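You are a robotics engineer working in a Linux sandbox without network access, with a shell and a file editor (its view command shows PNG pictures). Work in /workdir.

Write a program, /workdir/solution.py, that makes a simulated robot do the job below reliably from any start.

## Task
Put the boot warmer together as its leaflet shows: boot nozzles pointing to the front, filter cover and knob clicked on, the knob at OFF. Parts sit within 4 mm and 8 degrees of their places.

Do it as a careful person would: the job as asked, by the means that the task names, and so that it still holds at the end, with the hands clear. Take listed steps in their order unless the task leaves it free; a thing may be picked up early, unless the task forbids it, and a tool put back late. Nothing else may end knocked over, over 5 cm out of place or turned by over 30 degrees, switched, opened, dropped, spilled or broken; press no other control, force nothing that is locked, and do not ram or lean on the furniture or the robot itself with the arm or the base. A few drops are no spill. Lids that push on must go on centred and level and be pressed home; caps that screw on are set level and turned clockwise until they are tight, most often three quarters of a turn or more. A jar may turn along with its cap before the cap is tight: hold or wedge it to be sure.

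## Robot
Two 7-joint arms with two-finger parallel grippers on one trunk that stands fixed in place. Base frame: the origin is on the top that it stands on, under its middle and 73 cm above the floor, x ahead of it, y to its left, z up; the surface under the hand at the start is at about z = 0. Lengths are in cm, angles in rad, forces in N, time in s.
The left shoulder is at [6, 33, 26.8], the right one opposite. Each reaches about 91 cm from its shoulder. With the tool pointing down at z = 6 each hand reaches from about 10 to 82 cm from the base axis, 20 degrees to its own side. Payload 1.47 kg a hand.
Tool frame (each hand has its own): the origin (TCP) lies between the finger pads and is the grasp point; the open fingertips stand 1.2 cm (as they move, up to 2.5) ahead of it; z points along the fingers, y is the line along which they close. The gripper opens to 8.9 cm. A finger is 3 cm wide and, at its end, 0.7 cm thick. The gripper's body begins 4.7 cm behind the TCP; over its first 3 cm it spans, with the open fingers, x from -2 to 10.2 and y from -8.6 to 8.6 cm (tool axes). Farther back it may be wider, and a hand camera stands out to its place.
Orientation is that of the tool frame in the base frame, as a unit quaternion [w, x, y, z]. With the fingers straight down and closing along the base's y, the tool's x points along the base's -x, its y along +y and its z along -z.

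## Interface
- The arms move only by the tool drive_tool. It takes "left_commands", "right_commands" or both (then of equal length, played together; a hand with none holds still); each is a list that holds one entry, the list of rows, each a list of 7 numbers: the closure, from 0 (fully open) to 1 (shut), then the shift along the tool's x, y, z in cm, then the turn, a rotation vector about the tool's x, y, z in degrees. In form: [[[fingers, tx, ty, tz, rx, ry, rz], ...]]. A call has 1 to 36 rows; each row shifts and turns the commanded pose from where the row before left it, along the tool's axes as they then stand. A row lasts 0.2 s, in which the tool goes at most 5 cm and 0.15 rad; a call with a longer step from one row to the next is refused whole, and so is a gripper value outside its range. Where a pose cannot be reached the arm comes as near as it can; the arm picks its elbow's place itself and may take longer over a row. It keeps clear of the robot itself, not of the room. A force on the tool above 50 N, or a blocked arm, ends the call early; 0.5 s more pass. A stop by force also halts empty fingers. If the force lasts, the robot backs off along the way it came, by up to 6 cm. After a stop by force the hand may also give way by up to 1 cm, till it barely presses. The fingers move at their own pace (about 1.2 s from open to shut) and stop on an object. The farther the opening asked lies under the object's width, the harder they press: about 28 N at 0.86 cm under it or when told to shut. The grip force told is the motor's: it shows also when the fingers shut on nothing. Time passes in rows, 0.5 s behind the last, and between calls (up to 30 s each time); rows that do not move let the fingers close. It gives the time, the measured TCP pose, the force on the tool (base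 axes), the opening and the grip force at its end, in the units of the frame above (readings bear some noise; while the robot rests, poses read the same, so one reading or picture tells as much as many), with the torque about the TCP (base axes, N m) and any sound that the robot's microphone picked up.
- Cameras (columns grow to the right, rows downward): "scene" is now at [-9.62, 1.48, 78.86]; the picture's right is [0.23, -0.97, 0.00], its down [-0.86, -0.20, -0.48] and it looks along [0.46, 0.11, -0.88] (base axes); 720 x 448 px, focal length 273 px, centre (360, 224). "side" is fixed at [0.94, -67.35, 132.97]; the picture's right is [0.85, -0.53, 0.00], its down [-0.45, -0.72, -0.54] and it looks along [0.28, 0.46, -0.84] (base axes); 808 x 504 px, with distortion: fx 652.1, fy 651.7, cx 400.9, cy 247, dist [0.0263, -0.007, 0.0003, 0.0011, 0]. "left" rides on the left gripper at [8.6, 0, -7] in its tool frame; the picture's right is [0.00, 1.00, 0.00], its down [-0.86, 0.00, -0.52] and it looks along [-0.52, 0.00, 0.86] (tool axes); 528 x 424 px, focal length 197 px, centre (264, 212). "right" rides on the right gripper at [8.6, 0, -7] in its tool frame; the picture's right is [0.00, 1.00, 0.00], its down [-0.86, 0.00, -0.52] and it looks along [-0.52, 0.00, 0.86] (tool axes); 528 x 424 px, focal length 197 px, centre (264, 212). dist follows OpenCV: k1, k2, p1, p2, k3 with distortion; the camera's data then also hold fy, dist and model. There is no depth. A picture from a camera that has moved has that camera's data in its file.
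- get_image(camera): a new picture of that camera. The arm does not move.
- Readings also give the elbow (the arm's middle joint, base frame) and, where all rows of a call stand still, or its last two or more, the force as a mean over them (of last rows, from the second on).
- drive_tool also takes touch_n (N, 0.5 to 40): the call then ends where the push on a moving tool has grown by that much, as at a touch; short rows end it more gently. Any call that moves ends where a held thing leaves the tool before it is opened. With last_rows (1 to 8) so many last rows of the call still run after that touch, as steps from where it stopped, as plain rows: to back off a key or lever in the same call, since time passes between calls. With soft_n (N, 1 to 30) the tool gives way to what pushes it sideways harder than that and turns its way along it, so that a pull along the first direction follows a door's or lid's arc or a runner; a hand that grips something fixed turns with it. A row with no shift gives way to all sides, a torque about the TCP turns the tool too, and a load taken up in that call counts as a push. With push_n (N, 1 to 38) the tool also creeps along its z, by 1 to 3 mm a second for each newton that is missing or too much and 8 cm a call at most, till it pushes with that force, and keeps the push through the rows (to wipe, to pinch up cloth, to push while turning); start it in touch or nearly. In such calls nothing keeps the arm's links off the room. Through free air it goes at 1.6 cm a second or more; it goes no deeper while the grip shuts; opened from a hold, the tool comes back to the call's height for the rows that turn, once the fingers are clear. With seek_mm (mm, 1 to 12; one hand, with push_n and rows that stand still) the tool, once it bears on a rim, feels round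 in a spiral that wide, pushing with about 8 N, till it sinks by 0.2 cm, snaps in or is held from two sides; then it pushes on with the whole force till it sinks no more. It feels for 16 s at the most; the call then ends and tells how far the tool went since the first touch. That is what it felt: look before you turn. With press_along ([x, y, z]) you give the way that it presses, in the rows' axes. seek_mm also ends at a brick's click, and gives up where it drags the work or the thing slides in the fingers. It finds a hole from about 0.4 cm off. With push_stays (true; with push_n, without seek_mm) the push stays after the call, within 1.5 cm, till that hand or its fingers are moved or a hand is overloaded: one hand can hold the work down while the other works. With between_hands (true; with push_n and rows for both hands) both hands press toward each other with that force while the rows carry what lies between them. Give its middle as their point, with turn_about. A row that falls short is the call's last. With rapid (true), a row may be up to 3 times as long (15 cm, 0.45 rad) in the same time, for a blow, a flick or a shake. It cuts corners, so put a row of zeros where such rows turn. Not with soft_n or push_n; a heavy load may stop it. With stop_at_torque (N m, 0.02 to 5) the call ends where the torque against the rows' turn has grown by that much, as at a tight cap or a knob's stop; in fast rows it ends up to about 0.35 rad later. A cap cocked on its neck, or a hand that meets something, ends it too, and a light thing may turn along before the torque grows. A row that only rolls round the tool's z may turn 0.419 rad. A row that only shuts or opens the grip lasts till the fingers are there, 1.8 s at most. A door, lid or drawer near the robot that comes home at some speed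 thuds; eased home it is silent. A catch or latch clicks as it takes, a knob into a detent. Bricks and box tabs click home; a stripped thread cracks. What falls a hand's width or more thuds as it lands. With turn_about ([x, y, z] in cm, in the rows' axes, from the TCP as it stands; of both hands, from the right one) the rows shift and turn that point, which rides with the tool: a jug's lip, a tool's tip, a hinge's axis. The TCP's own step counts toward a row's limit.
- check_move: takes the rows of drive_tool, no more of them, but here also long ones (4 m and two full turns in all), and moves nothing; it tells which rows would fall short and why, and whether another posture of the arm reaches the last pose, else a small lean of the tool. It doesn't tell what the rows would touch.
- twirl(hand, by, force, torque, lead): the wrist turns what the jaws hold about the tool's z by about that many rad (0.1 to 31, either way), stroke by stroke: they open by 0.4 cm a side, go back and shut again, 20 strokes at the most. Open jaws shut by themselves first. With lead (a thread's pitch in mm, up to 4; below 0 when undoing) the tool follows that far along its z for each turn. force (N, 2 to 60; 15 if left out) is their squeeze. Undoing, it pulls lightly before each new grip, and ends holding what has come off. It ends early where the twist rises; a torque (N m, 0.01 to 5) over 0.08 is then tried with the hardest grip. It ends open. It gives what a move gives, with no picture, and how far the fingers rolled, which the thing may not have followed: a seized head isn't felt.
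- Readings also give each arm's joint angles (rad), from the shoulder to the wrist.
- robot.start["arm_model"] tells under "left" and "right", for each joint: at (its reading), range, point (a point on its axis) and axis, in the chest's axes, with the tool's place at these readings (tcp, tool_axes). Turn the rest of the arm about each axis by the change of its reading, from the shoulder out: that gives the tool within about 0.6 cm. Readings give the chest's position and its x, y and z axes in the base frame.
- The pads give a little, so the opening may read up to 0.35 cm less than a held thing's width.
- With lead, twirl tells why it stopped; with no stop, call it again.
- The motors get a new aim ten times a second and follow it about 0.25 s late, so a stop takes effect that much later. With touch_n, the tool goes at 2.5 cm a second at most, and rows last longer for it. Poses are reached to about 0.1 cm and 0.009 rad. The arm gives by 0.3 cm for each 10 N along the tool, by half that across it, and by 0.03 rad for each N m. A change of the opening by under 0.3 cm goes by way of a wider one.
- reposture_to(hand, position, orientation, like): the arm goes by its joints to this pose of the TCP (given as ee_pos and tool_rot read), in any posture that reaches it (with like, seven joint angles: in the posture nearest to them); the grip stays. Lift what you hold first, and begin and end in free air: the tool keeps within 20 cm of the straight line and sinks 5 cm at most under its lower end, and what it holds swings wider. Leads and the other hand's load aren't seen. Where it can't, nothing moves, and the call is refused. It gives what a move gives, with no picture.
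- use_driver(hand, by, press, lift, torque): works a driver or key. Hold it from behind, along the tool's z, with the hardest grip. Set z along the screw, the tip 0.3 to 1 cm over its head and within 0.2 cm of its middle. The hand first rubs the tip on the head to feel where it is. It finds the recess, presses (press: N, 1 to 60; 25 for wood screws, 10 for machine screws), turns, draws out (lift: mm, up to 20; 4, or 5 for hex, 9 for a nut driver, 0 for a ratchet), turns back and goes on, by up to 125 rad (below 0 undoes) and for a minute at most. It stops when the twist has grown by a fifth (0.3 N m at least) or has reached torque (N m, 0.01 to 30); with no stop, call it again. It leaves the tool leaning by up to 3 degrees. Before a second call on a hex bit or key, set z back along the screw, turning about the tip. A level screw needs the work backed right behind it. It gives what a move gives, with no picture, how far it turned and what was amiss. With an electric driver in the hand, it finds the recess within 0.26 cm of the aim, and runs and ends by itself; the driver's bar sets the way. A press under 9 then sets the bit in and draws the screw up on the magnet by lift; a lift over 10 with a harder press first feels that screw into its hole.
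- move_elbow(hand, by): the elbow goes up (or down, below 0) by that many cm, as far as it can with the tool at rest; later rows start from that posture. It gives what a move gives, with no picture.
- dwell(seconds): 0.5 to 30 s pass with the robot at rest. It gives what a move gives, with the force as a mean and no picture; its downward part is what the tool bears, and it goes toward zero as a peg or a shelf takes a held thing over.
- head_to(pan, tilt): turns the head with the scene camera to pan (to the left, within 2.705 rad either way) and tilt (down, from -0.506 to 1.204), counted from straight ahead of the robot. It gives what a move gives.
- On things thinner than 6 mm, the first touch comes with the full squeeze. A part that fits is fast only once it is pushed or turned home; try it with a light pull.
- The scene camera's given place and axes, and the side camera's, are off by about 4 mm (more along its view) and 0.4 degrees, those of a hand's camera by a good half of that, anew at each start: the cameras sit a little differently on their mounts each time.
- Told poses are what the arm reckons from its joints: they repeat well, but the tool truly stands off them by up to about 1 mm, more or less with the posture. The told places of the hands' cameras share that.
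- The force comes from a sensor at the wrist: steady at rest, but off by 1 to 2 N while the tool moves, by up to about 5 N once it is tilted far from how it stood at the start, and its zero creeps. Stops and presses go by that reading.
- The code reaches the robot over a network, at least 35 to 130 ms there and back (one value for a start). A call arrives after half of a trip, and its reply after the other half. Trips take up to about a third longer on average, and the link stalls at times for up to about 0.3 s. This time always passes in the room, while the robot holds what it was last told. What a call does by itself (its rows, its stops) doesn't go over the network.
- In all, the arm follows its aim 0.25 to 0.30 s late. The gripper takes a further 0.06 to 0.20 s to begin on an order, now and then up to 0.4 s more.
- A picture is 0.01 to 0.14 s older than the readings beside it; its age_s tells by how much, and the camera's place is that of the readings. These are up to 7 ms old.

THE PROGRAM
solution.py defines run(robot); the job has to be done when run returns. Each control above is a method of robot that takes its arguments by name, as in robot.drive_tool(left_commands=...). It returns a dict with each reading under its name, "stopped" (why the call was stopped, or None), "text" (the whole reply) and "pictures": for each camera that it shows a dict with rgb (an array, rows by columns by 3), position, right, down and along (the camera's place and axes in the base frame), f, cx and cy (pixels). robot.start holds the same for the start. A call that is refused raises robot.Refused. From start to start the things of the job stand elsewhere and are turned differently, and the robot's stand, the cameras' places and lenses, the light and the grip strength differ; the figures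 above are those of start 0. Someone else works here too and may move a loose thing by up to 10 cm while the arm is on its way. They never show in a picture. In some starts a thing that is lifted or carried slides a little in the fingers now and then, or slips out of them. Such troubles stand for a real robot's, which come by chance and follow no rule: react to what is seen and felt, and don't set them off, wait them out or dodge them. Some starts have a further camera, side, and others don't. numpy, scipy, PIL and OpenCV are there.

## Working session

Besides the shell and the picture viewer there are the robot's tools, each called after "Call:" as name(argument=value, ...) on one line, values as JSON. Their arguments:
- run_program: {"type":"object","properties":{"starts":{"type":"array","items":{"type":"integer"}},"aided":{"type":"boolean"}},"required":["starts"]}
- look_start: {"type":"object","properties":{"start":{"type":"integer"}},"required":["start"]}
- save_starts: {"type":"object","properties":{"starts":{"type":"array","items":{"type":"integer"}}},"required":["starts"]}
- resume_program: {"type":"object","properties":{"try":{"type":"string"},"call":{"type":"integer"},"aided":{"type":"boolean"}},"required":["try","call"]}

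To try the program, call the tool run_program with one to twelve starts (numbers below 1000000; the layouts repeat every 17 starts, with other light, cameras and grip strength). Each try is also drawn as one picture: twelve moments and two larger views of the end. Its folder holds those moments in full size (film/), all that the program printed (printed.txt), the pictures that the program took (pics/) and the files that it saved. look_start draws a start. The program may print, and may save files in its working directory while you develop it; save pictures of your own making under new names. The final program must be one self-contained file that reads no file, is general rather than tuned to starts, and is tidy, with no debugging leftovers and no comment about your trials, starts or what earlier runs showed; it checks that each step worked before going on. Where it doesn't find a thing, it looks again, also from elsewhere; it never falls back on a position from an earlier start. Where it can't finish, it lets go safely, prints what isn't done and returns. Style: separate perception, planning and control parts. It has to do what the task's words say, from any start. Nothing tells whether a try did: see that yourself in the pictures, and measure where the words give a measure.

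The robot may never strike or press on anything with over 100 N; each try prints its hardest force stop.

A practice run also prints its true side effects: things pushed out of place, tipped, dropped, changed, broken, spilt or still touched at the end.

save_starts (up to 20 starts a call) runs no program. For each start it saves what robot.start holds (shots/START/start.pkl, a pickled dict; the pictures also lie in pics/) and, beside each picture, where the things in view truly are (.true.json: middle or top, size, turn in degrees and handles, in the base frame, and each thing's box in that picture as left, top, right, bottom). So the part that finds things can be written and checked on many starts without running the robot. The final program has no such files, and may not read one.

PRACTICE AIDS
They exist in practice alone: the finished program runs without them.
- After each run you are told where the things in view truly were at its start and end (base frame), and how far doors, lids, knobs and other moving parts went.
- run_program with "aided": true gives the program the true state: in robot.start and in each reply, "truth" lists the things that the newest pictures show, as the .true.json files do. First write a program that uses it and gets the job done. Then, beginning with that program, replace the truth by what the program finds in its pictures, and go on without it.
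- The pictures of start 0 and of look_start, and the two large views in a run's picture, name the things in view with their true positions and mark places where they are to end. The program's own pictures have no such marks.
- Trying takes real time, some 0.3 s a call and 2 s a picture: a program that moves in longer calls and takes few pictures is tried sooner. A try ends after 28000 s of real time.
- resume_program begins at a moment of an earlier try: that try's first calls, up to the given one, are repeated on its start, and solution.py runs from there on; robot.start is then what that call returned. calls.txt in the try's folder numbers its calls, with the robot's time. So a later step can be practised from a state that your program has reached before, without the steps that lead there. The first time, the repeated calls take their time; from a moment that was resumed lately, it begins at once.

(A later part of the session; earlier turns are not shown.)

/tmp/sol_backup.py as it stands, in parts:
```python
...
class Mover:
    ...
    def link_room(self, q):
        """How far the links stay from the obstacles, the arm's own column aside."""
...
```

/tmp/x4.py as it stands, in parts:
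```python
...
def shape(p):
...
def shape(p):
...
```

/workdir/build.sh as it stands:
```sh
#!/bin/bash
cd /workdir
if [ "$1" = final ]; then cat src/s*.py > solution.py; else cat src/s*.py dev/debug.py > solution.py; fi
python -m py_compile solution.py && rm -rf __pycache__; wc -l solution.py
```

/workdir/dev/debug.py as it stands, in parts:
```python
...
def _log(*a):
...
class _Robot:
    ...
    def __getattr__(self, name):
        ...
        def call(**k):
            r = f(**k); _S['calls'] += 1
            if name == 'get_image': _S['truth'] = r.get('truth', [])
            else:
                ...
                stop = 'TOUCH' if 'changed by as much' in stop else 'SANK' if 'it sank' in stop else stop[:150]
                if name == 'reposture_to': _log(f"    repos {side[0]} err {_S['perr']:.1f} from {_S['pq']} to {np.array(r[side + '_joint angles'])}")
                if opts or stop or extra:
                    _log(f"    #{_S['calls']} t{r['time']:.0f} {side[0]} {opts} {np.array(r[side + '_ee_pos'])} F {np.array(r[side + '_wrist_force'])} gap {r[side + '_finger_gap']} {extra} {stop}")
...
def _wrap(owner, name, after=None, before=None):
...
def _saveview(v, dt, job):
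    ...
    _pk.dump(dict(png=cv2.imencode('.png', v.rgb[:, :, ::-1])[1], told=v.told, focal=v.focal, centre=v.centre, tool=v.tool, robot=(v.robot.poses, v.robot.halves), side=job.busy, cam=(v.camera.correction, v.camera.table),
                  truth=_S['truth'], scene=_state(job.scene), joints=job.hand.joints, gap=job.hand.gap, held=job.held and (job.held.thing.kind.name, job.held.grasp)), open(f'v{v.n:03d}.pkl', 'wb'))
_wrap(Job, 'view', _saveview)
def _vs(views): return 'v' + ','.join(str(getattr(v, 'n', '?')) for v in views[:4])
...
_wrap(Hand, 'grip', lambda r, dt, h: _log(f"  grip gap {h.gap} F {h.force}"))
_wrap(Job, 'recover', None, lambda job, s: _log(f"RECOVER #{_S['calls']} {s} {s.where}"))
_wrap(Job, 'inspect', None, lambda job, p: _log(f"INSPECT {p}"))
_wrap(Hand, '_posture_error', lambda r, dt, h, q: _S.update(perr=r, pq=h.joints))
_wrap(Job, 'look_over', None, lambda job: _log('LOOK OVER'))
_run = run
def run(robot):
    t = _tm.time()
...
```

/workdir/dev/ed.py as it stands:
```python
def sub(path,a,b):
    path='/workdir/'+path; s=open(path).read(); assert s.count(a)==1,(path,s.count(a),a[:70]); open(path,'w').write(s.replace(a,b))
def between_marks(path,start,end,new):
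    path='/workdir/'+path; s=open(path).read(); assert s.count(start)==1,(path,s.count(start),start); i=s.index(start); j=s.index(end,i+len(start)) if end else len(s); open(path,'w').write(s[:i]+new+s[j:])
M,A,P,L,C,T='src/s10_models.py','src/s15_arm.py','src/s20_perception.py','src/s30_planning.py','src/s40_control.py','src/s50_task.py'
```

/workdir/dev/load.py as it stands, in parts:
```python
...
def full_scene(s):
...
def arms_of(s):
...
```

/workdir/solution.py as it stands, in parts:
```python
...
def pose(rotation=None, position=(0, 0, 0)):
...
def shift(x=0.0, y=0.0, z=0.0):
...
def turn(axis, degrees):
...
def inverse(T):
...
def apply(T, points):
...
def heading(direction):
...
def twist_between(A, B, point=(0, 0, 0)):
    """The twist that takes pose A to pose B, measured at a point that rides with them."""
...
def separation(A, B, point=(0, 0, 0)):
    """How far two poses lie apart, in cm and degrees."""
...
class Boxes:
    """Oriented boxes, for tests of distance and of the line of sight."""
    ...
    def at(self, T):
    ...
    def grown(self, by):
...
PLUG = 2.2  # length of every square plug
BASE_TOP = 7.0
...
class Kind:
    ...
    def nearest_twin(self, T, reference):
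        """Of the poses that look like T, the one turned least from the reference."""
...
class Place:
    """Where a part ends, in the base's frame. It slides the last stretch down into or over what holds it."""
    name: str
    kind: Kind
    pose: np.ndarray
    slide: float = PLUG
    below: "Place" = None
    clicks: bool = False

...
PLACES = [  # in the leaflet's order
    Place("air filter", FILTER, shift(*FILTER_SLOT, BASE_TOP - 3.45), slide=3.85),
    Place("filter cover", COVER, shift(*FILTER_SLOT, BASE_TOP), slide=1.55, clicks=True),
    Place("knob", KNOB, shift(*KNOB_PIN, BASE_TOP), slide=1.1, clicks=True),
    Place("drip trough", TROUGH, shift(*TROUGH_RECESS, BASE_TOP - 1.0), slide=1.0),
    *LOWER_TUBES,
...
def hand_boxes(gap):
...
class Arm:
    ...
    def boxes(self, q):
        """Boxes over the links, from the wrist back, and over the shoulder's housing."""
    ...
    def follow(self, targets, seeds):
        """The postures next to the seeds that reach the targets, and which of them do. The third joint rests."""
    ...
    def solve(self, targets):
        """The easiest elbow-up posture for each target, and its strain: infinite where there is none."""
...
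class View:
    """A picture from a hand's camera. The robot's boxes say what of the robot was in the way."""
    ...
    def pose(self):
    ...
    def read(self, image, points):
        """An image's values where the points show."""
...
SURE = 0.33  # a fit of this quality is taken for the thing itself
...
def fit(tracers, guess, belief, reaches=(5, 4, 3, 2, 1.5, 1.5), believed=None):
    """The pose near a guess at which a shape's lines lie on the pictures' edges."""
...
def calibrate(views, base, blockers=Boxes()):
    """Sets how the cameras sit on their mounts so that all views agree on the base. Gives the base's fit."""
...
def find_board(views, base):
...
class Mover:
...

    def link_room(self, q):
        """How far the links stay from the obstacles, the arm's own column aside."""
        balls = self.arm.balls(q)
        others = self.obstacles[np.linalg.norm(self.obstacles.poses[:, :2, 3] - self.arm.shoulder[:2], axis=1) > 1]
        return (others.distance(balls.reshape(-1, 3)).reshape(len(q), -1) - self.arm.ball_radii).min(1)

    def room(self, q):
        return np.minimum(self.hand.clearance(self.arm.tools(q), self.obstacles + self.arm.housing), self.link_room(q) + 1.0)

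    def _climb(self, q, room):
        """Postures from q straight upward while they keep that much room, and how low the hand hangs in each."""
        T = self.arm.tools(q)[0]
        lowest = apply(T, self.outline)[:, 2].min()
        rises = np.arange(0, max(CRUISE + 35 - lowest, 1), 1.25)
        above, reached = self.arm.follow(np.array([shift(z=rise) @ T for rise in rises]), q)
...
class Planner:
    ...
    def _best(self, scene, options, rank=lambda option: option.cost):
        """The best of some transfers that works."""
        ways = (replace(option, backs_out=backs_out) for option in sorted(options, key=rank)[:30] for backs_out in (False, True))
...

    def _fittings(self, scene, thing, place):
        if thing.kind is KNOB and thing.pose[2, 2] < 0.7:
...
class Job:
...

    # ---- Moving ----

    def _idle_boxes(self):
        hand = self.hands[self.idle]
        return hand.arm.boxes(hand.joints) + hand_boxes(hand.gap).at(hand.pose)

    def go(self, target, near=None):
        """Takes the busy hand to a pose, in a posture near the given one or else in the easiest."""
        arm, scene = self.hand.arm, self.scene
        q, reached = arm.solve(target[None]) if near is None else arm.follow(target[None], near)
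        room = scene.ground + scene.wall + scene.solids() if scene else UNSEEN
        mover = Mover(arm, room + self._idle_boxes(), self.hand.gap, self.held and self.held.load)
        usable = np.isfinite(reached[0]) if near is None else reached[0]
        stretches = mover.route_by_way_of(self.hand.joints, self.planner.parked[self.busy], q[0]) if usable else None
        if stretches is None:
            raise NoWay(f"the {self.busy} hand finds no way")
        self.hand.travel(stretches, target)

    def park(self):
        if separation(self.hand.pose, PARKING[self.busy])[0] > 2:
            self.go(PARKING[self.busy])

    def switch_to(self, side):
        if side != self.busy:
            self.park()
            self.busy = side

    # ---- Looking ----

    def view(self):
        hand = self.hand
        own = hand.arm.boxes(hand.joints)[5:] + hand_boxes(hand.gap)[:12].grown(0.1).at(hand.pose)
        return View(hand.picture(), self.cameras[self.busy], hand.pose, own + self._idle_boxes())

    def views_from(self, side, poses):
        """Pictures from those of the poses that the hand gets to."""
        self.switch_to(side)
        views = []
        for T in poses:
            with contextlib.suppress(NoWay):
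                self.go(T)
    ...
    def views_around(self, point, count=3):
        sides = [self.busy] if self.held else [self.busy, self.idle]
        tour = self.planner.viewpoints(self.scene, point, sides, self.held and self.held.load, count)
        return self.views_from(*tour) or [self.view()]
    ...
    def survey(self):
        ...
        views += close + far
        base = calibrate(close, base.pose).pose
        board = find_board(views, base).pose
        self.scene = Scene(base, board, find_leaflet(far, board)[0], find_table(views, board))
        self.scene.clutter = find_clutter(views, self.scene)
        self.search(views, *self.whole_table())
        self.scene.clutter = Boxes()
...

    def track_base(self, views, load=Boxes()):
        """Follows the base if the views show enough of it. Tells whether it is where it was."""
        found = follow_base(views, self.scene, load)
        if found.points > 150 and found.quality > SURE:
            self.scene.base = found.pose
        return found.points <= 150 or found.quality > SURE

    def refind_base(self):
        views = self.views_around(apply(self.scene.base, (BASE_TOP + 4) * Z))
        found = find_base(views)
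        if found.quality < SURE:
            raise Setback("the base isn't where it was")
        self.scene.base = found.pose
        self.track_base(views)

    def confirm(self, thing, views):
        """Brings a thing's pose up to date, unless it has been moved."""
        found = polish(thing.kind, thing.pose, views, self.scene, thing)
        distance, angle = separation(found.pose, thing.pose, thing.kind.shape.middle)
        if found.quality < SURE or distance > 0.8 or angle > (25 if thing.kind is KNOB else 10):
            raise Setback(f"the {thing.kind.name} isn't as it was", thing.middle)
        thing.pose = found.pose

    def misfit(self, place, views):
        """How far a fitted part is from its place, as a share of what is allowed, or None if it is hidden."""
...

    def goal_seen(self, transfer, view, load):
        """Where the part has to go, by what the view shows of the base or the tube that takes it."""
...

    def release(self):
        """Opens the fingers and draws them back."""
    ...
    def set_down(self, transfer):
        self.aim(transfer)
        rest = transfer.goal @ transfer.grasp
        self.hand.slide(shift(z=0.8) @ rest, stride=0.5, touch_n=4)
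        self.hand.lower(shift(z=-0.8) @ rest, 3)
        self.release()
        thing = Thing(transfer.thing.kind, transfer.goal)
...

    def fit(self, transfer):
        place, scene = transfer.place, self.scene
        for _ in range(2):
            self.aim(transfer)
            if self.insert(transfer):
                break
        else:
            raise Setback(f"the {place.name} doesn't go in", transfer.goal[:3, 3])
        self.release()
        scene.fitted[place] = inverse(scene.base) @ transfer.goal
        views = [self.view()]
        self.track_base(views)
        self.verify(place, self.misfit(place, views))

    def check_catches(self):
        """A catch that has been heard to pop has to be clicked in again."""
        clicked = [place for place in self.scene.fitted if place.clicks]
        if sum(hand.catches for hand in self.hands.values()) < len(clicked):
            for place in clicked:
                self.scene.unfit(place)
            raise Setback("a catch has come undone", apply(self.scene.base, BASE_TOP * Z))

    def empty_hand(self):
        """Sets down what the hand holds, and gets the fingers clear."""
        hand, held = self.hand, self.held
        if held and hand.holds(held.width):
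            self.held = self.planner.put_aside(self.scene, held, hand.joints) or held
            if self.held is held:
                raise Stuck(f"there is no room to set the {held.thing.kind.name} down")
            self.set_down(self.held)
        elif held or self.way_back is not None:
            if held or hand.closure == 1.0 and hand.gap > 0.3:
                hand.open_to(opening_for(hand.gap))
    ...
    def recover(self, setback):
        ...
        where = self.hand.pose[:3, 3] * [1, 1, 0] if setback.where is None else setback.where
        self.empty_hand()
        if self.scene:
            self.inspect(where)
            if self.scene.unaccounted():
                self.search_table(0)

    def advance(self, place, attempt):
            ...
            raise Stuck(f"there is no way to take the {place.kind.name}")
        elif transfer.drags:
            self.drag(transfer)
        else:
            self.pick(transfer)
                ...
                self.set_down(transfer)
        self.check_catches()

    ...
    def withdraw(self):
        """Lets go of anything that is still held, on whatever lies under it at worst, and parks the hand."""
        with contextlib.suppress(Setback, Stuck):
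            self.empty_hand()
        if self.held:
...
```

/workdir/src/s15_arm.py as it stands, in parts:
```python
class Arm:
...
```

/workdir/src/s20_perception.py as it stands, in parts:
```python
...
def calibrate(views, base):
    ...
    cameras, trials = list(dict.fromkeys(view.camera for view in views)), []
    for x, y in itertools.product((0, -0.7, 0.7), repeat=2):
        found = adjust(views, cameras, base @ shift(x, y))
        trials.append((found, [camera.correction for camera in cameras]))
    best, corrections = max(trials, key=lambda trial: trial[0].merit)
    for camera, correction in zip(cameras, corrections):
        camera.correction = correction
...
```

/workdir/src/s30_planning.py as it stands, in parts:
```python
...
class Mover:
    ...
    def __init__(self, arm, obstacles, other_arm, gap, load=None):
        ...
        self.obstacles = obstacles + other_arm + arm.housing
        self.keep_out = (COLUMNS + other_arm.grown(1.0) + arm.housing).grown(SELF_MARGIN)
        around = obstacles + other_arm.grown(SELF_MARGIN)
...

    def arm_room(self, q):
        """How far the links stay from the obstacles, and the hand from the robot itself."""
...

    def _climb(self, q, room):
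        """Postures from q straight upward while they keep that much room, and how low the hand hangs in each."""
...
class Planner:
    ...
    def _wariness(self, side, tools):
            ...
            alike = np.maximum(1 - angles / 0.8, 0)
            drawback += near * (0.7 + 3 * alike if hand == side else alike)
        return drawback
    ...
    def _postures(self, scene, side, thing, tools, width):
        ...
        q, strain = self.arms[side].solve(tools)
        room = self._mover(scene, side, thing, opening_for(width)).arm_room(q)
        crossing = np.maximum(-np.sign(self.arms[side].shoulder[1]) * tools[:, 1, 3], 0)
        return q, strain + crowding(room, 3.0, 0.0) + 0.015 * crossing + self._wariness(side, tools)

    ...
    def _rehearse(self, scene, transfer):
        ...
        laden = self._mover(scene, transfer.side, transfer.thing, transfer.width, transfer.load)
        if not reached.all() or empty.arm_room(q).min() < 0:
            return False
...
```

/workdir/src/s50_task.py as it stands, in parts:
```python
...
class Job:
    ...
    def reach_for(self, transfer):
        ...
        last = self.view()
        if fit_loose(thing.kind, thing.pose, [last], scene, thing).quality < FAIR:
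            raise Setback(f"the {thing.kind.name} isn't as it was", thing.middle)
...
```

```bash
cd /workdir; python - <<'EOF'
exec(open('/workdir/dev/ed.py').read())
sub(P,'''    for x, y in itertools.product((0, -0.7, 0.7), repeat=2):
        found = adjust(views, cameras, base @ shift(x, y))
        trials.append((found, [camera.correction for camera in cameras]))
    best, corrections = max(trials, key=lambda trial: trial[0].merit)
''','''    for x, y in itertools.product((-0.6, 0.6, 0), repeat=2):
        found = adjust(views, cameras, base @ shift(x, y))
        trials.append((found, [camera.correction for camera in cameras]))
        best, corrections = max(trials, key=lambda trial: trial[0].merit)
        base = best.pose
''')
sub(L,"drawback += near * (0.7 + 3 * alike if hand == side else alike)","drawback += near * (0.4 + 1.6 * alike if hand == side else 0.6 * alike)")
between_marks(L,'''        """The best of some transfers that works."""''',"    def _fittings(",'''        """The best of some transfers that works. Those that are much like one that doesn't are passed over."""
        failed = []
        for option in sorted(options, key=rank):
            postures = np.r_[option.at_pick, option.at_goal]
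            if any(np.abs(postures - other).max() < 0.08 for other in failed):
                continue
            for way in (option, replace(option, backs_out=True)):
                if self._rehearse(scene, way):
                    return way
            failed.append(postures)
            if len(failed) > 40:
                break
        return None

''')
sub(M,'''    """Where a part ends, in the base's frame. It slides the last stretch down into or over what holds it."""
''','''    """Where a part ends, in the base's frame.

    It slides the last stretch down into or over what holds it. Below the height rim, no rim can stop it any more.
    """
''')
sub(M,"    slide: float = PLUG\n","    slide: float = PLUG\n    rim: float = 1.2\n")
sub(M,"slide=3.85)","slide=3.85, rim=2.1)")
sub(M,"slide=1.55, clicks","slide=1.55, rim=0.3, clicks")
sub(M,"slide=1.1, clicks","slide=1.1, rim=0.4, clicks")
sub(M,"BASE_TOP - 1.0), slide=1.0)","BASE_TOP - 1.0), slide=1.0, rim=0.4)")

between_marks(T,"    # ---- Moving ----","    def views_from(",'''    # ---- Moving ----

    def arm_boxes(self, side):
        hand = self.hands[side]
        return hand.arm.boxes(hand.joints) + hand_boxes(hand.gap).at(hand.pose)

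    def load(self, side):
        """What a hand holds, in its own frame."""
        return self.held.load if self.held and self.held.side == side else Boxes()

    def go(self, target, near=None):
        """Takes the busy hand to a pose, in a posture near the given one or else in the easiest."""
        hand, scene = self.hand, self.scene
        q, reached = hand.arm.solve(target[None]) if near is None else hand.arm.follow(target[None], near)
        usable = np.isfinite(reached[0]) if near is None else reached[0]
        obstacles = scene.ground + scene.wall + scene.solids() if scene else UNSEEN
        other_arm = self.arm_boxes(self.idle) + self.load(self.idle).at(self.hands[self.idle].pose)
        mover = Mover(hand.arm, obstacles, other_arm, hand.gap, self.load(self.busy))
        legs = mover.route_by_way_of(hand.joints, self.planner.parked[self.busy], q[0]) if usable else None
        if legs is None:
            raise NoWay(f"the {self.busy} hand finds no way")
        hand.travel(legs, target)

    def park(self):
        if separation(self.hand.pose, PARKING[self.busy])[0] > 2:
            self.go(PARKING[self.busy])

    def switch_to(self, side):
        if side != self.busy:
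            self.park()
            self.busy = side

    @contextlib.contextmanager
    def other_hand(self):
        """Lets the idle hand act while the busy one stays where it is."""
        self.busy = self.idle
        try:
            yield
        finally:
            self.busy = self.idle

    # ---- Looking ----

    def view(self):
        hand = self.hand
        own = hand.arm.boxes(hand.joints)[5:] + hand_boxes(hand.gap)[:12].grown(0.1).at(hand.pose)
        return View(hand.picture(), self.cameras[self.busy], hand.pose, own + self.arm_boxes(self.idle))

    def side_views(self, transfer):
        """A picture of the hovering part by the other hand, if that can get there."""
        poses, views = self.planner.side_viewpoints(self.scene, transfer, self.arm_boxes(self.busy)), []
        with self.other_hand():
            for T in poses:
                with contextlib.suppress(NoWay):
                    self.go(T)
                    views.append(self.view())
                    break
            self.park()
        return views

''')
sub(T,"tour = self.planner.viewpoints(self.scene, point, sides, self.held and self.held.load, count)","tour = self.planner.viewpoints(self.scene, point, sides, self.load(self.busy), count)")
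sub(T,'''        base = calibrate(close, base.pose).pose
        board = find_board(views, base).pose
        self.scene = Scene(base, board,''','''        base = calibrate(close, base.pose)
        if len(close) < 4 or base.quality < 1.4 * SURE:
            raise Setback("the cameras don't agree on the base")
        board = find_board(views, base.pose).pose
        self.scene = Scene(base.pose, board,''')
between_marks(T,"    def track_base(","    def misfit(",'''    def track_base(self, views, load=Boxes()):
        """Follows the base if the views show enough of it, and looks for it anew if it isn't where it was."""
        found = follow_base(views, self.scene, load)
        if found.points < 150:
            return
        if found.quality < SURE:
            views = self.views_around(apply(self.scene.base, (BASE_TOP + 4) * Z))
            found = follow_base(views, self.scene)
        if found.quality < SURE:
            found = follow_base(views, replace(self.scene, base=find_base(views).pose))
        if found.quality < SURE:
            raise Setback("the base isn't where it was", self.scene.base[:3, 3])
        self.scene.base = found.pose

    def confirm(self, thing, views):
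        """Brings a thing's pose up to date, unless it has been moved."""
        T = confirmed(thing, views, self.scene)
        if T is None:
            raise Setback(f"the {thing.kind.name} isn't as it was", thing.middle)
        thing.pose = T

''')
sub(T,"fit_loose(thing.kind, thing.pose, [last], scene, thing).quality < FAIR","fit_loose(thing.kind, thing.pose, [last], scene, thing).quality < LIKELY")
between_marks(T,"    def goal_seen(","    def release(",'''    def goal_seen(self, transfer, views, load):
        """Where the part has to go, by what the views show of the base or the tube that takes it."""
        scene, place = self.scene, transfer.place
        self.track_base(views, load)
        goal = scene.base @ place.pose
        if place.below:
            tube = place.below.kind
            found = fit_standing(tube, scene.base @ scene.fitted[place.below], views, scene.assembly(place.below) + load)
            if found.quality > FAIR:
                mouth = apply(found.pose, tube.shape.vertices[:, 2].max() * Z)
                goal = shift(*mouth[:2], goal[2, 3]) @ turn(Z, heading(tube.nearest_twin(found.pose, goal)[:3, 0]))
        return max((goal @ S for S in place.turns), key=lambda T: np.sum(T[:3, :3] * transfer.goal[:3, :3]))

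    def check_hold(self):
        if not self.hand.holds(self.held.width):
            raise Setback(f"the {self.held.thing.kind.name} slipped out")

    def measure(self, transfer, views):
        """Brings a transfer up to date: how the part lies in the fingers, and where it has to go."""
        self.check_hold()
        tool = views[0].tool
        found = fit_held(transfer.thing.kind, tool @ inverse(transfer.grasp), views, self.scene.solids())
        if found.quality > FAIR:
            transfer.grasp = inverse(found.pose) @ tool
        if transfer.place:
            transfer.goal = self.goal_seen(transfer, views, transfer.load.at(tool))

    def aim(self, transfer, in_doubt=False):
        """Brings the part over its goal. The other hand looks too if the hand's own camera may be misled."""
        planned = transfer.grasp
        for _ in range(4):
            self.go(transfer.hover, transfer.at_goal)
            view = self.view()
            self.measure(transfer, [view])
            distance, angle = separation(self.hand.pose, transfer.hover)
            if distance < 0.4 and angle < 3:
                break
        slanted = transfer.release[2, 2] > -0.8
        if in_doubt or slanted or separation(planned, transfer.grasp)[1] > 4:
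            self.go(transfer.hover, transfer.at_goal)
            self.measure(transfer, [self.view(), *self.side_views(transfer)])
        if self.hand.is_off(transfer.hover, 0.6):
            self.go(transfer.hover, transfer.at_goal)

    def insert(self, transfer):
        """Lowers the part into its place and pushes it home.

        Gives the height by which it seems to fall short, or None if it didn't go in and has been lifted again.
        """
        hand, place, home = self.hand, transfer.place, transfer.release
        catches = hand.catches

        def height():
            self.check_hold()
            return 0 if hand.catches > catches else hand.pose[2, 3] - home[2, 3]

        hand.slide(shift(z=place.slide + 0.7) @ home, stride=0.5, touch_n=5)
        hand.lower(shift(z=-0.6) @ home, 5)
        self.check_hold()
        hand.lower(shift(z=-0.9) @ home, 10)
        if height() > place.rim:
            hand.seek()
            if height() < place.slide - 0.5:
                hand.lower(shift(z=-0.9) @ home, 10)
        unclicked = place.clicks and hand.catches == catches
        if (unclicked or height() > 0.2) and height() < max(place.rim, 0.6):
            hand.lower(shift(z=-1.2) @ home, 18)
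            if place.clicks and hand.catches == catches and hand.resists_pull():
                hand.catches += 1
                hand.lower(shift(z=-0.9) @ home, 10)
        if hand.catches > catches if place.clicks else height() < min(place.rim, 0.9):
            return height()
        hand.slide(shift(z=HOVER + place.slide - height()) @ hand.pose, stride=1.5)
        return None

''')
sub(T,"        rest = transfer.goal @ transfer.grasp\n        self.hand.slide(shift(z=0.8) @ rest, stride=0.5, touch_n=4)\n        self.hand.lower(shift(z=-0.8) @ rest, 3)\n","        self.hand.slide(shift(z=0.8) @ transfer.release, stride=0.5, touch_n=4)\n        self.hand.lower(shift(z=-0.8) @ transfer.release, 3)\n")
between_marks(T,"    def fit(self, transfer):","    def check_catches(",'''    def fit(self, transfer):
        place, scene = transfer.place, self.scene
        for attempt in range(3):
            self.aim(transfer, in_doubt=attempt > 0)
            shortfall = self.insert(transfer)
            if shortfall is not None:
                break
        else:
            raise Setback(f"the {place.name} doesn't go in", transfer.goal[:3, 3])
        self.release()
        scene.fitted[place] = inverse(scene.base) @ transfer.goal
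        views = [self.view()]
        self.track_base(views)
        self.verify(place, self.misfit(place, views) if shortfall < 0.3 else None)
        self.planner.mishaps.clear()

    def carry_out(self, transfer):
        """Does a transfer. If that fails other than by a slip, the planner is told where."""
        try:
            if transfer.drags:
                self.drag(transfer)
            else:
                self.pick(transfer)
                self.fit(transfer) if transfer.place else self.set_down(transfer)
        except Setback:
            if transfer.thing in self.scene.loose:
                self.planner.mishaps.append((transfer.side, transfer.pick))
            elif not self.held or self.hand.holds(transfer.width):
                self.planner.mishaps.append((transfer.side, transfer.release))
            raise

''')
between_marks(T,"        elif transfer.drags:\n            self.drag(transfer)\n","        self.check_catches()",'''        else:
            self.carry_out(transfer)
''')
sub(T,'''        self.empty_hand()
        if self.scene:
''','''        if self.scene:
            with self.other_hand(), contextlib.suppress(NoWay):
                self.park()
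            self.empty_hand()
''')
between_marks(T,"        with contextlib.suppress(Setback, Stuck):\n            self.empty_hand()","def run(robot)",'''        for _ in range(2):
            with contextlib.suppress(Setback, Stuck):
                self.empty_hand()
        if self.held:
            self.hand.slide(shift(z=-self.hand.pose[2, 3]) @ self.hand.pose, stride=0.5, touch_n=4)
            self.release()
        with contextlib.suppress(Setback):
            self.park()
        with self.other_hand(), contextlib.suppress(Setback):
            self.park()


''')
s=open('/workdir/'+C).read().replace('_is_off','is_off'); open('/workdir/'+C,'w').write(s)

D='dev/debug.py'
sub(D,'''                if name == 'reposture_to': _log(f"    repos {side[0]} err {_S['perr']:.1f} from {_S['pq']} to {np.array(r[side + '_joint angles'])}")
''','''                if name == 'reposture_to' and np.abs(np.array(r[side + '_joint angles']) - k['like']).max() > 0.2: _log(f"    repos {side[0]} like {np.array(k['like'])} got {np.array(r[side + '_joint angles'])}")
''')
sub(D,"            r = f(**k); _S['calls'] += 1\n","""            try: r = f(**k)
            except self.Refused as e: _log(f"    REFUSED {name} {str(e)[:200]} {k if name == 'reposture_to' else ''}"); raise
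            _S['calls'] += 1
""")
sub(D,"_wrap(Hand, '_posture_error', lambda r, dt, h, q: _S.update(perr=r, pq=h.joints))\n","""def _drift(r, dt, h, legs, target):
    if abs(h.joints[2]) > 0.35: _log(f"    drift {h.name[0]} {h.joints} planned {legs[-1].posture}")
_wrap(Hand, 'travel', _drift, lambda h, legs, target: _S.update(legs=(h.joints, legs, target)))
""")
sub(D,"""lambda r, dt, kind, T, v: _log(f"  held {kind.name} {_vs([v])} q {r.quality:.2f} n {r.points:.0f} in tool {v.tool[:3, :3].T @ twist_between(T, r.pose, kind.shape.middle)[:3]} {np.degrees(v.tool[:3, :3].T @ twist_between(T, r.pose)[3:]).round(1)}\"""","""lambda r, dt, kind, T, v, b: _log(f"  held {kind.name} {_vs(v)} q {r.quality:.2f} n {r.points:.0f} in tool {v[0].tool[:3, :3].T @ twist_between(T, r.pose, kind.shape.middle)[:3]} {np.degrees(v[0].tool[:3, :3].T @ twist_between(T, r.pose)[3:]).round(1)}\"""")
sub(D,"""_wrap(Job, 'recover', None, lambda job, s: _log(f"RECOVER #{_S['calls']} {s} {s.where}"))""","""def _rec(job, s):
    _log(f"RECOVER #{_S['calls']} {s} {s.where}")
    if 'get through' in str(s): _log('    at', job.hand.joints, job.hand.pose[:3, 3], 'route', _S['legs'][0], [(l.posture, l.by_joints) for l in _S['legs'][1]], _S['legs'][2][:3, 3])
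_wrap(Job, 'recover', None, _rec)
_wrap(None, 'calibrate', lambda r, *a: _log(f"  calibrated q {r.quality:.2f} {r.pose[:3, 3]}"))""")
sub(D,"held=job.held and (","held=job.held and job.held.side == job.busy and (")
EOF
grep -n "link_room\|\.outline\|_idle_boxes\|refind_base\|goal @ transfer.grasp" src/*.py dev/debug.py; ./build.sh; python -m pyflakes solution.py 2>/dev/null | head; ls data | head -30 | tr '\n' ' '
(OMP_NUM_THREADS=1 timeout 560 python dev/t_plan.py 0 1 2 3 4 5 6 7 8 > /tmp/p1.txt 2>&1 &  OMP_NUM_THREADS=1 timeout 560 python dev/t_plan.py 9 10 11 12 13 14 15 16 > /tmp/p2.txt 2>&1; wait); cat /tmp/p1.txt /tmp/p2.txt | cut -c1-170
```

```text
2556 solution.py
calib.pkl cols.pkl parts0.pkl parts1.pkl parts10.pkl parts11.pkl parts12.pkl parts13.pkl parts14.pkl parts15.pkl parts16.pkl parts2.pkl parts3.pkl parts4.pkl parts5.pkl parts6.pkl parts7.pkl parts8.pkl parts9.pkl scenes.pkl survey0.pkl survey1.pkl survey10.pkl survey11.pkl survey12.pkl survey13.pkl survey14.pkl survey15.pkl survey16.pkl survey2.pkl == 0 57
  air filter: l air filter [27. 37.  4.] cost 5.2 w 6.6 slant 15/15 pt [-1.   0.   4.9] 9s
  filter cover: DETOUR l glove paddle [33. 21.  6.] cost 4.8 w 1.8 slant 0/0 pt [0.  0.  6.6] -> [62. 46.  0.] axis [0. 0. 1.] 8s
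  drip trough: r drip trough [ 23. -27.   2.] cost 4.0 w 4.4 slant 15/15 pt [ 0.  -1.   2.3] 1s
  right upper boot tube: l boot tube [35. 55.  2.] cost 3.1 w 4.2 slant 45/45 pt [0.  0.  8.4] 1s
  right glove paddle: DETOUR r glove paddle [ 65. -37.   1.] cost 11.9 w 5.2 slant 24/24 pt [0.4 0.  6.2] -> [ 55. -65.   2.] axis [-0.7 -0.7 -0.1] 12s
  right glove paddle: r glove paddle [ 52. -68.   1.] cost 6.7 w 5.2 slant 36/60 pt [0.7 0.  4.7] 11s
== 1 25
  drip trough: r drip trough [ 22. -39.   2.] cost 4.3 w 4.4 slant 30/30 pt [0.  0.9 2.6] 1s
  right upper boot tube: r boot tube [ 36. -61.   2.] cost 4.3 w 4.2 slant 30/60 pt [0. 0. 6.] 1s
  right glove tube: r glove tube [ 19. -28.   5.] cost 5.3 w 3.0 slant 60/60 pt [0.  0.  7.2] 6s
== 2 60
  air filter: DETOUR l air filter [27. 37.  4.] cost 6.4 w 1.4 slant 15/15 pt [0.  0.  4.6] -> [56. 50.  0.] axis [0. 0. 1.] 7s
  drip trough: r drip trough [ 27. -25.   2.] cost 5.2 w 4.4 slant 0/0 pt [0.  5.9 1.8] 7s
  right glove paddle: DETOUR l glove paddle [17. 26.  5.] cost 17.0 w 5.2 slant 45/51 pt [0.9 0.  5. ] -> [62. 33.  2.] axis [ 0.   1.  -0.1] 13s
  right glove paddle: DETOUR l glove paddle [62. 38.  1.] cost 8.8 w 5.2 slant 36/60 pt [0.7 0.  4.7] -> [60. 50.  0.] axis [0. 0. 1.] 12s
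== 3 87
  knob: r timer knob [ 26. -28.   2.] cost 3.2 w 3.1 slant 15/15 pt [0.5 0.3 1.2] 0s
  right upper boot tube: DETOUR l boot tube [63. 48.  2.] cost 6.7 w 4.2 slant 0/0 pt [0.  0.  3.8] -> [64. 56.  2.] axis [-0.7  0.7  0. ] 14s
  right upper boot tube: l boot tube [60. 60.  2.] cost 3.1 w 4.2 slant 45/45 pt [0.  0.  8.4] 1s
  right glove tube: DRAG l glove tube [15. 25.  1.] cost 4.6 w 0 slant 45/45 pt [2.4 0.1 4.8] -> [18. 13.  2.] axis [-1.   0.1 -0. ] 2s
  right glove tube: l glove tube [13. 14.  1.] cost 5.2 w 3.0 slant 45/45 pt [0.9 0.  6.6] 23s
  left glove paddle: l glove paddle [19. 37.  5.] cost 5.4 w 1.8 slant 60/60 pt [0.  0.  7.6] 15s
  right glove paddle: DETOUR r glove paddle [ 61. -23.   1.] cost 10.4 w 5.2 slant 9/9 pt [0.  0.  6.4] -> [ 54. -53.   2.] axis [-0.  -1.  -0.1] 10s
  right glove paddle: r glove paddle [ 54. -58.   1.] cost 6.1 w 5.2 slant 36/60 pt [0.7 0.  4.7] 7s
== 4 34
  air filter: l air filter [27. 37.  4.] cost 5.2 w 6.6 slant 15/15 pt [0.1 0.  4.8] 6s
  filter cover: r filter cover [27. 21.  2.] cost 3.3 w 8.2 slant 0/0 pt [0.  0.  1.2] 0s
  drip trough: DETOUR r boot tube [ 32. -24.   7.] cost 8.0 w 4.2 slant 15/15 pt [0.  0.  8.4] -> [ 52. -50.   0.] axis [0. 0. 1.] 7s
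  drip trough: r drip trough [ 18. -23.   2.] cost 5.0 w 4.4 slant 28/30 pt [ 0.  -1.1  2.6] 4s
== 5 34
  right glove tube: DETOUR r glove tube [ 17. -25.   5.] cost 12.2 w 3.0 slant 30/60 pt [0.5 0.  7.8] -> [ 54. -63.   1.] axis [0. 1. 0.] 15s
  right glove tube: r glove tube [ 54. -58.   1.] cost 3.5 w 3.0 slant 45/45 pt [0.3 0.  7.5] 1s
== 6 36
  air filter: l air filter [27. 37.  4.] cost 5.3 w 6.6 slant 15/15 pt [-1.   0.   4.9] 6s
  drip trough: r drip trough [ 17. -19.   1.] cost 3.1 w 4.4 slant 15/15 pt [0.  0.1 2.3] 1s
  right upper boot tube: DRAG l boot tube [11. 21.  2.] cost 0.8 w 0 slant 45/45 pt [3.  0.1 5.4] -> [17. 18.  2.] axis [-1.  -0.2 -0. ] 1s
  right upper boot tube: l boot tube [12. 17.  2.] cost 4.3 w 4.2 slant 45/45 pt [0.4 0.  8.9] 2s
  right glove paddle: DETOUR l glove paddle [26. 52.  1.] cost 8.7 w 5.2 slant 36/60 pt [0.7 0.  4.7] -> [60. 48.  0.] axis [0. 0. 1.] 8s
== 7 28
  air filter: l air filter [27. 37.  4.] cost 5.2 w 6.6 slant 15/15 pt [-1.   0.   4.9] 6s
  drip trough: r drip trough [ 22. -25.   2.] cost 6.4 w 4.4 slant 15/15 pt [ 0.  -5.5  2.3] 3s
== 8 47
  air filter: l air filter [27. 33.  4.] cost 5.4 w 6.6 slant 15/15 pt [-1.   0.   4.9] 8s
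  right glove paddle: DETOUR r glove paddle [ 59. -35.   1.] cost 11.6 w 5.2 slant 9/9 pt [0.  0.  6.4] -> [ 61. -60.   2.] axis [-0.7 -0.7 -0.1] 10s
  right glove paddle: r glove paddle [ 58. -63.   1.] cost 7.2 w 5.2 slant 51/45 pt [0.9 0.  6.6] 8s
== 9 21
  right upper boot tube: STUCK [ 12. -24.   2.] [ 1. -0. -0.]
== 10 29
  drip trough: r drip trough [ 27. -35.   2.] cost 5.9 w 4.4 slant 15/15 pt [ 0.  -5.5  2.3] 6s
== 11 63
  air filter: l air filter [27. 37.  4.] cost 5.3 w 6.6 slant 15/15 pt [-1.   0.   4.9] 31s
  filter cover: r filter cover [27. 25.  2.] cost 3.2 w 3.0 slant 0/0 pt [0.  3.  1.2] 0s
  knob: r timer knob [ 30. -40.   2.] cost 4.4 w 3.1 slant 0/0 pt [-0.3 -1.1  1.3] 0s
  drip trough: STUCK [ 19. -41.   2.] [-0.09 -0.07  0.99]
  right glove paddle: DETOUR l glove paddle [30. 55.  1.] cost 8.7 w 5.2 slant 36/60 pt [0.7 0.  4.7] -> [60. 48.  0.] axis [0. 0. 1.] 8s
== 12 50
  drip trough: r drip trough [ 18. -51.   2.] cost 4.1 w 4.4 slant 25/30 pt [0.  0.9 2.6] 1s
  right upper boot tube: DETOUR l boot tube [11. -6.  2.] cost 7.5 w 4.2 slant 15/15 pt [0. 0. 6.] -> [66. 22.  2.] axis [-0.7 -0.7  0. ] 11s
  right upper boot tube: r boot tube [62. 18.  2.] cost 3.7 w 4.2 slant 30/60 pt [0.  0.  8.4] 1s
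  right glove paddle: r glove paddle [ 17. -28.   5.] cost 6.9 w 1.8 slant 60/60 pt [0.  0.  6.6] 18s
== 13 22
  drip trough: r drip trough [ 19. -19.   2.] cost 3.4 w 4.4 slant 10/15 pt [ 0.  -0.1  2.3] 1s
== 14 27
  air filter: l air filter [27. 37.  4.] cost 5.3 w 6.6 slant 15/15 pt [-1.   0.   4.9] 6s
  drip trough: r drip trough [ 27. -25.   2.] cost 3.3 w 4.4 slant 15/15 pt [ 0.  -1.   2.3] 1s
== 15 43
  drip trough: r drip trough [ 27. -35.   2.] cost 4.3 w 4.4 slant 15/15 pt [ 0.  -1.   2.3] 1s
  right glove tube: STUCK [ 16. -27.   1.] [ 1. -0. -0.]
  right glove paddle: DRAG l glove paddle [64. 16.  1.] cost 0.3 w 0 slant 15/15 pt [1.8 1.3 4.4] -> [57. 27.  2.] axis [ 1.   0.2 -0.1] 1s
  right glove paddle: DETOUR l glove paddle [61. 28.  1.] cost 13.2 w 5.2 slant 9/9 pt [0.  0.  6.4] -> [60. 35.  2.] axis [ 0.   1.  -0.1] 11s
  right glove paddle: DETOUR l glove paddle [60. 40.  1.] cost 8.9 w 5.2 slant 36/60 pt [0.7 0.  4.7] -> [60. 38.  0.] axis [0. 0. 1.] 9s
== 16 32
  air filter: r air filter [27. 32.  4.] cost 3.6 w 1.4 slant 0/0 pt [ 0.  -0.9  4.6] 2s
  drip trough: r drip trough [ 18. -37.   1.] cost 7.6 w 4.4 slant 30/30 pt [ 0.  -5.6  2.6] 3s
  right glove paddle: DETOUR l glove paddle [24. 39.  6.] cost 5.3 w 1.8 slant 30/30 pt [0.  0.  6.6] -> [24. 47.  0.] axis [0. 0. 1.] 5s
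```

```bash
cd /workdir; python - <<'EOF'
exec(open('/workdir/dev/ed.py').read())
sub(L,"(COLUMNS + other_arm.grown(1.0) + arm.housing).grown(SELF_MARGIN)","(COLUMNS + other_arm.grown(1.0)).grown(SELF_MARGIN)")
between_marks(L,"    def arm_room(","    def _climb(",'''    def link_room(self, q):
        """How far the links stay from the obstacles."""
        distances = self.around_links.distance(self.arm.balls(q).reshape(-1, 3)).reshape(len(q), -1)
        return (distances - self.arm.ball_radii).min(1)

    def self_room(self, q):
        """How much farther the hand stays from the robot itself than it has to."""
        return self.hand.clearance(self.arm.tools(q), self.keep_out)

    def room(self, q):
        by_robot = np.minimum(self.link_room(q), self.self_room(q))
        return np.minimum(self.laden.clearance(self.arm.tools(q), self.obstacles), by_robot + 0.7)

''')
sub(L,'''        room = self._mover(scene, side, thing, opening_for(width)).arm_room(q)
''','''        mover = self._mover(scene, side, thing, opening_for(width))
''')
sub(L,"return q, strain + crowding(room, 3.0, 0.0) + 0.015 * crossing + self._wariness(side, tools)","""return q, (strain + crowding(mover.link_room(q), 3.0, 0.0) + crowding(mover.self_room(q), 0.8, 0.0) / 2
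                   + 0.015 * crossing + self._wariness(side, tools))""")
sub(L,"empty.arm_room(q).min() < 0:","min(empty.link_room(q).min(), empty.self_room(q).min()) < 0:")
EOF
(OMP_NUM_THREADS=1 timeout 560 python dev/t_plan.py 1 2 3 4 5 6 > /tmp/p1.txt 2>&1 &  OMP_NUM_THREADS=1 timeout 560 python dev/t_plan.py 9 11 12 15 16 > /tmp/p2.txt 2>&1; wait); cat /tmp/p1.txt /tmp/p2.txt | cut -c1-170
```

```text
== 1 28
  drip trough: r drip trough [ 22. -39.   2.] cost 4.1 w 4.4 slant 30/30 pt [0.  0.9 2.6] 1s
  right upper boot tube: r boot tube [ 36. -61.   2.] cost 4.3 w 4.2 slant 30/60 pt [0. 0. 6.] 1s
== 2 59
  air filter: DETOUR l air filter [27. 37.  4.] cost 6.4 w 1.4 slant 15/15 pt [0.  0.  4.6] -> [56. 50.  0.] axis [0. 0. 1.] 12s
  drip trough: r drip trough [ 27. -25.   2.] cost 5.2 w 4.4 slant 0/0 pt [0.  5.9 1.8] 13s
  right glove paddle: DETOUR l glove paddle [17. 26.  5.] cost 6.1 w 1.8 slant 30/30 pt [0.  0.  7.6] -> [16. 50.  0.] axis [0. 0. 1.] 4s
== 3 82
  right upper boot tube: DETOUR l boot tube [63. 48.  2.] cost 6.7 w 4.2 slant 0/0 pt [0.  0.  3.8] -> [64. 56.  2.] axis [-0.7  0.7  0. ] 22s
  right upper boot tube: l boot tube [60. 60.  2.] cost 3.1 w 4.2 slant 45/45 pt [0.  0.  8.4] 1s
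  right glove tube: DRAG l glove tube [15. 25.  1.] cost 1.6 w 0 slant 30/30 pt [2.4 0.3 5. ] -> [18. 13.  2.] axis [-1.   0.1 -0. ] 2s
  right glove tube: l glove tube [13. 14.  1.] cost 4.9 w 3.0 slant 45/45 pt [0.9 0.  7.5] 2s
  right glove paddle: DETOUR r glove paddle [ 61. -23.   1.] cost 10.4 w 5.2 slant 9/9 pt [0.  0.  6.4] -> [ 54. -53.   2.] axis [-0.  -1.  -0.1] 17s
  right glove paddle: r glove paddle [ 54. -58.   1.] cost 6.1 w 5.2 slant 36/60 pt [0.7 0.  4.7] 10s
== 4 50
  air filter: l air filter [27. 37.  4.] cost 5.2 w 6.6 slant 15/15 pt [0.1 0.  4.8] 11s
  filter cover: r filter cover [27. 21.  2.] cost 3.3 w 8.2 slant 0/0 pt [0.  0.  1.2] 0s
  drip trough: r drip trough [ 18. -23.   2.] cost 5.9 w 4.4 slant 28/30 pt [0.  0.9 2.6] 9s
== 5 37

== 6 44
  air filter: l air filter [27. 37.  4.] cost 5.3 w 6.6 slant 15/15 pt [-1.   0.   4.9] 9s
  drip trough: r drip trough [ 17. -19.   1.] cost 3.1 w 4.4 slant 15/15 pt [0.  0.1 2.3] 1s
  right upper boot tube: DRAG l boot tube [11. 21.  2.] cost 0.6 w 0 slant 45/45 pt [3.6 0.6 5.6] -> [17. 18.  2.] axis [-1.  -0.2 -0. ] 2s
  right upper boot tube: l boot tube [12. 17.  2.] cost 3.9 w 4.2 slant 45/45 pt [0.3 0.  8.7] 2s
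  right glove paddle: DETOUR l glove paddle [26. 52.  1.] cost 8.7 w 5.2 slant 36/60 pt [0.7 0.  4.7] -> [60. 48.  0.] axis [0. 0. 1.] 8s
== 9 46
  right upper boot tube: DRAG r boot tube [ 12. -24.   2.] cost 1.6 w 0 slant 45/45 pt [ 3.  -0.1  5.4] -> [ 21. -18.   2.] axis [-1.   0.1 -0. ] 3s
  right upper boot tube: r boot tube [ 16. -17.   2.] cost 5.4 w 4.2 slant 45/45 pt [0.  0.  9.3] 14s
== 11 85
  air filter: l air filter [27. 37.  4.] cost 5.3 w 6.6 slant 15/15 pt [-1.   0.   4.9] 34s
  filter cover: r filter cover [27. 25.  2.] cost 3.2 w 3.0 slant 0/0 pt [0.  3.  1.2] 1s
  knob: r timer knob [ 30. -40.   2.] cost 4.4 w 3.1 slant 0/0 pt [-0.3 -1.1  1.3] 0s
  drip trough: r drip trough [ 19. -41.   2.] cost 7.0 w 4.4 slant 34/30 pt [0.  3.1 2.6] 6s
  right lower boot tube: l boot tube [53. 37.  7.] cost 0.5 w 4.2 slant 0/0 pt [0.  0.  8.4] 8s
  right glove paddle: DETOUR l glove paddle [30. 55.  1.] cost 8.7 w 5.2 slant 36/60 pt [0.7 0.  4.7] -> [60. 48.  0.] axis [0. 0. 1.] 14s
== 12 49
  drip trough: r drip trough [ 18. -51.   2.] cost 4.1 w 4.4 slant 25/30 pt [0.  0.9 2.6] 2s
  right upper boot tube: DETOUR l boot tube [11. -6.  2.] cost 7.5 w 4.2 slant 15/15 pt [0. 0. 6.] -> [66. 22.  2.] axis [-0.7 -0.7  0. ] 15s
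  right upper boot tube: r boot tube [62. 18.  2.] cost 3.7 w 4.2 slant 30/60 pt [0.  0.  8.4] 1s
  right glove paddle: r glove paddle [ 17. -28.   5.] cost 3.3 w 1.8 slant 45/45 pt [0.  0.4 7. ] 2s
== 15 86
  drip trough: r drip trough [ 27. -35.   2.] cost 4.3 w 4.4 slant 15/15 pt [ 0.  -1.   2.3] 1s
  right glove tube: DRAG r glove tube [ 16. -27.   1.] cost 2.2 w 0 slant 30/30 pt [ 2.4 -0.3  4.7] -> [ 13. -20.   1.] axis [-0.6  0.8 -0. ] 2s
  right glove tube: r glove tube [ 10. -17.   1.] cost 6.6 w 3.0 slant 15/75 pt [0.  0.  8.1] 16s
  right glove paddle: DRAG l glove paddle [64. 16.  1.] cost 0.3 w 0 slant 15/15 pt [1.8 1.3 4.4] -> [57. 27.  2.] axis [ 1.   0.2 -0.1] 1s
  right glove paddle: DETOUR l glove paddle [61. 28.  1.] cost 13.2 w 5.2 slant 9/9 pt [0.  0.  6.4] -> [60. 35.  2.] axis [ 0.   1.  -0.1] 24s
  right glove paddle: DETOUR l glove paddle [60. 40.  1.] cost 8.9 w 5.2 slant 36/60 pt [0.7 0.  4.7] -> [60. 38.  0.] axis [0. 0. 1.] 15s
== 16 38
  air filter: r air filter [27. 32.  4.] cost 3.6 w 1.4 slant 0/0 pt [ 0.  -0.9  4.6] 2s
  drip trough: r drip trough [ 18. -37.   1.] cost 6.6 w 4.4 slant 30/30 pt [ 0.  -3.1  2.6] 3s
  right glove paddle: DETOUR l glove paddle [24. 39.  6.] cost 5.3 w 1.8 slant 30/30 pt [0.  0.  6.6] -> [24. 47.  0.] axis [0. 0. 1.] 6s
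```

```bash
cd /workdir; cat > dev/t_side.py <<'EOF'
exec(open('/workdir/dev/load.py').read())
for s in map(int,sys.argv[1:]):
    scene=full_scene(s); A=arms_of(s); P=Planner(A); busy=None; out=[]
    for place in PLACES:
        for k in range(4):
            t=P.next_transfer(scene,place,busy)
            if t is None or t.place: break
            t.thing.pose=t.goal
        if t is None: break
        busy=t.side; scene.loose.remove(t.thing)
        q=A[busy].follow(t.hover[None],t.at_goal)[0][0]; holder=A[busy].boxes(q)+hand_boxes(t.width).at(t.hover)
        poses=P.side_viewpoints(scene,t,holder); o=HANDS[busy=='left']; res='none'
        m=P._mover(scene,o,None,OPEN_GAP,None,holder+t.load.at(t.hover))
        for k,T in enumerate(poses):
            qq=A[o].solve(T[None])[0][0]
            if m.route(P.parked[o],qq) is not None:
                eye=(T@CAMERA_MOUNT)[:3,3]; foot=(t.hover@inverse(t.grasp))[:3,3]; d=unit(foot-eye)
                pts=foot+np.outer((-2.5,-1,0,1,2),Z)
                res=f"#{k} d{np.linalg.norm(foot-eye):.0f} el{np.degrees(np.arcsin(-d[2])):.0f} y{abs(d@t.hover[:3,1]):.1f} hid{(scene.solids()+holder).hide(eye,pts).mean():.1f}"; break
        out.append(f"{place.name[:14]}({busy[0]}) {res}")
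        scene.fitted[place]=inverse(scene.base)@t.goal
    print(s,' | '.join(out),flush=True)
EOF
(OMP_NUM_THREADS=1 timeout 500 python dev/t_side.py 0 5 > /tmp/p1.txt 2>&1 &  OMP_NUM_THREADS=1 timeout 500 python dev/t_side.py 9 12 > /tmp/p2.txt 2>&1; wait); cat /tmp/p1.txt /tmp/p2.txt; ./build.sh
```

```text
0 air filter(l) #0 d27 el20 y0.9 hid0.0 | filter cover(r) #0 d27 el20 y0.5 hid0.0 | knob(r) #0 d27 el20 y0.9 hid0.6 | drip trough(r) #0 d34 el20 y0.8 hid0.4 | left lower boo(r) #1 d34 el22 y0.5 hid0.0 | right lower bo(r) #2 d34 el22 y0.5 hid0.0 | left upper boo(l) #0 d27 el22 y0.9 hid0.0 | right upper bo(l) #0 d21 el23 y0.0 hid0.0 | left boot nozz(l) #0 d27 el21 y0.9 hid0.0 | right boot noz(r) #0 d27 el21 y0.8 hid0.0 | left glove tub(l) #0 d27 el22 y0.8 hid0.0 | right glove tu(r) #0 d27 el22 y0.8 hid0.0 | left glove pad(l) #1 d34 el21 y0.8 hid0.0 | right glove pa(r) #0 d34 el21 y0.9 hid0.0
5 air filter(r) #0 d27 el20 y0.8 hid0.0 | filter cover(r) #0 d27 el20 y0.8 hid0.6 | knob(r) #0 d34 el35 y0.2 hid0.0 | drip trough(r) #0 d34 el20 y0.8 hid0.4 | left lower boo(r) #2 d34 el22 y0.5 hid0.0 | right lower bo(r) #0 d27 el22 y0.8 hid0.0 | left upper boo(r) #1 d27 el22 y0.8 hid0.0 | right upper bo(l) #1 d34 el22 y0.9 hid0.0 | left boot nozz(l) #0 d27 el21 y0.9 hid0.0 | right boot noz(r) #0 d27 el21 y0.8 hid0.0 | left glove tub(r) #0 d27 el22 y0.8 hid0.0 | right glove tu(r) #0 d27 el22 y0.8 hid0.0 | left glove pad(r) #0 d27 el22 y0.8 hid0.0 | right glove pa(r) #0 d27 el22 y0.8 hid0.0
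9 air filter(l) #0 d27 el20 y0.8 hid0.0 | filter cover(l) #0 d34 el20 y0.5 hid0.0 | knob(r) #0 d34 el50 y0.2 hid0.0 | drip trough(r) none | left lower boo(l) #0 d27 el22 y0.9 hid0.0 | right lower bo(l) #0 d27 el22 y0.9 hid0.0 | left upper boo(r) #0 d34 el22 y0.9 hid0.0 | right upper bo(r) #0 d34 el22 y0.9 hid0.0 | left boot nozz(l) #0 d27 el21 y0.9 hid0.0 | right boot noz(r) #0 d27 el21 y0.8 hid0.0 | left glove tub(l) #0 d35 el51 y0.0 hid0.0 | right glove tu(l) #0 d35 el36 y0.7 hid0.0 | left glove pad(l) #0 d34 el21 y0.5 hid0.0 | right glove pa(r) #0 d27 el22 y0.8 hid0.0
12 air filter(r) #0 d27 el20 y0.8 hid0.0 | filter cover(r) #0 d27 el20 y0.8 hid0.0 | knob(r) #0 d27 el20 y0.9 hid0.6 | drip trough(r) #0 d34 el20 y0.8 hid0.0 | left lower boo(r) #0 d27 el22 y0.9 hid0.0 | right lower bo(r) #0 d27 el22 y0.8 hid0.0 | left upper boo(l) #1 d34 el22 y0.9 hid0.0 | right upper bo(r) #0 d28 el37 y0.7 hid0.0 | left boot nozz(r) #0 d27 el21 y0.9 hid0.0 | right boot noz(r) #0 d27 el21 y0.9 hid0.2 | left glove tub(r) #0 d35 el36 y0.7 hid0.0 | right glove tu(r) #0 d35 el51 y0.0 hid0.0 | left glove pad(r) #0 d27 el22 y0.8 hid0.0 | right glove pa(r) #0 d27 el36 y0.4 hid0.0
2562 solution.py
```

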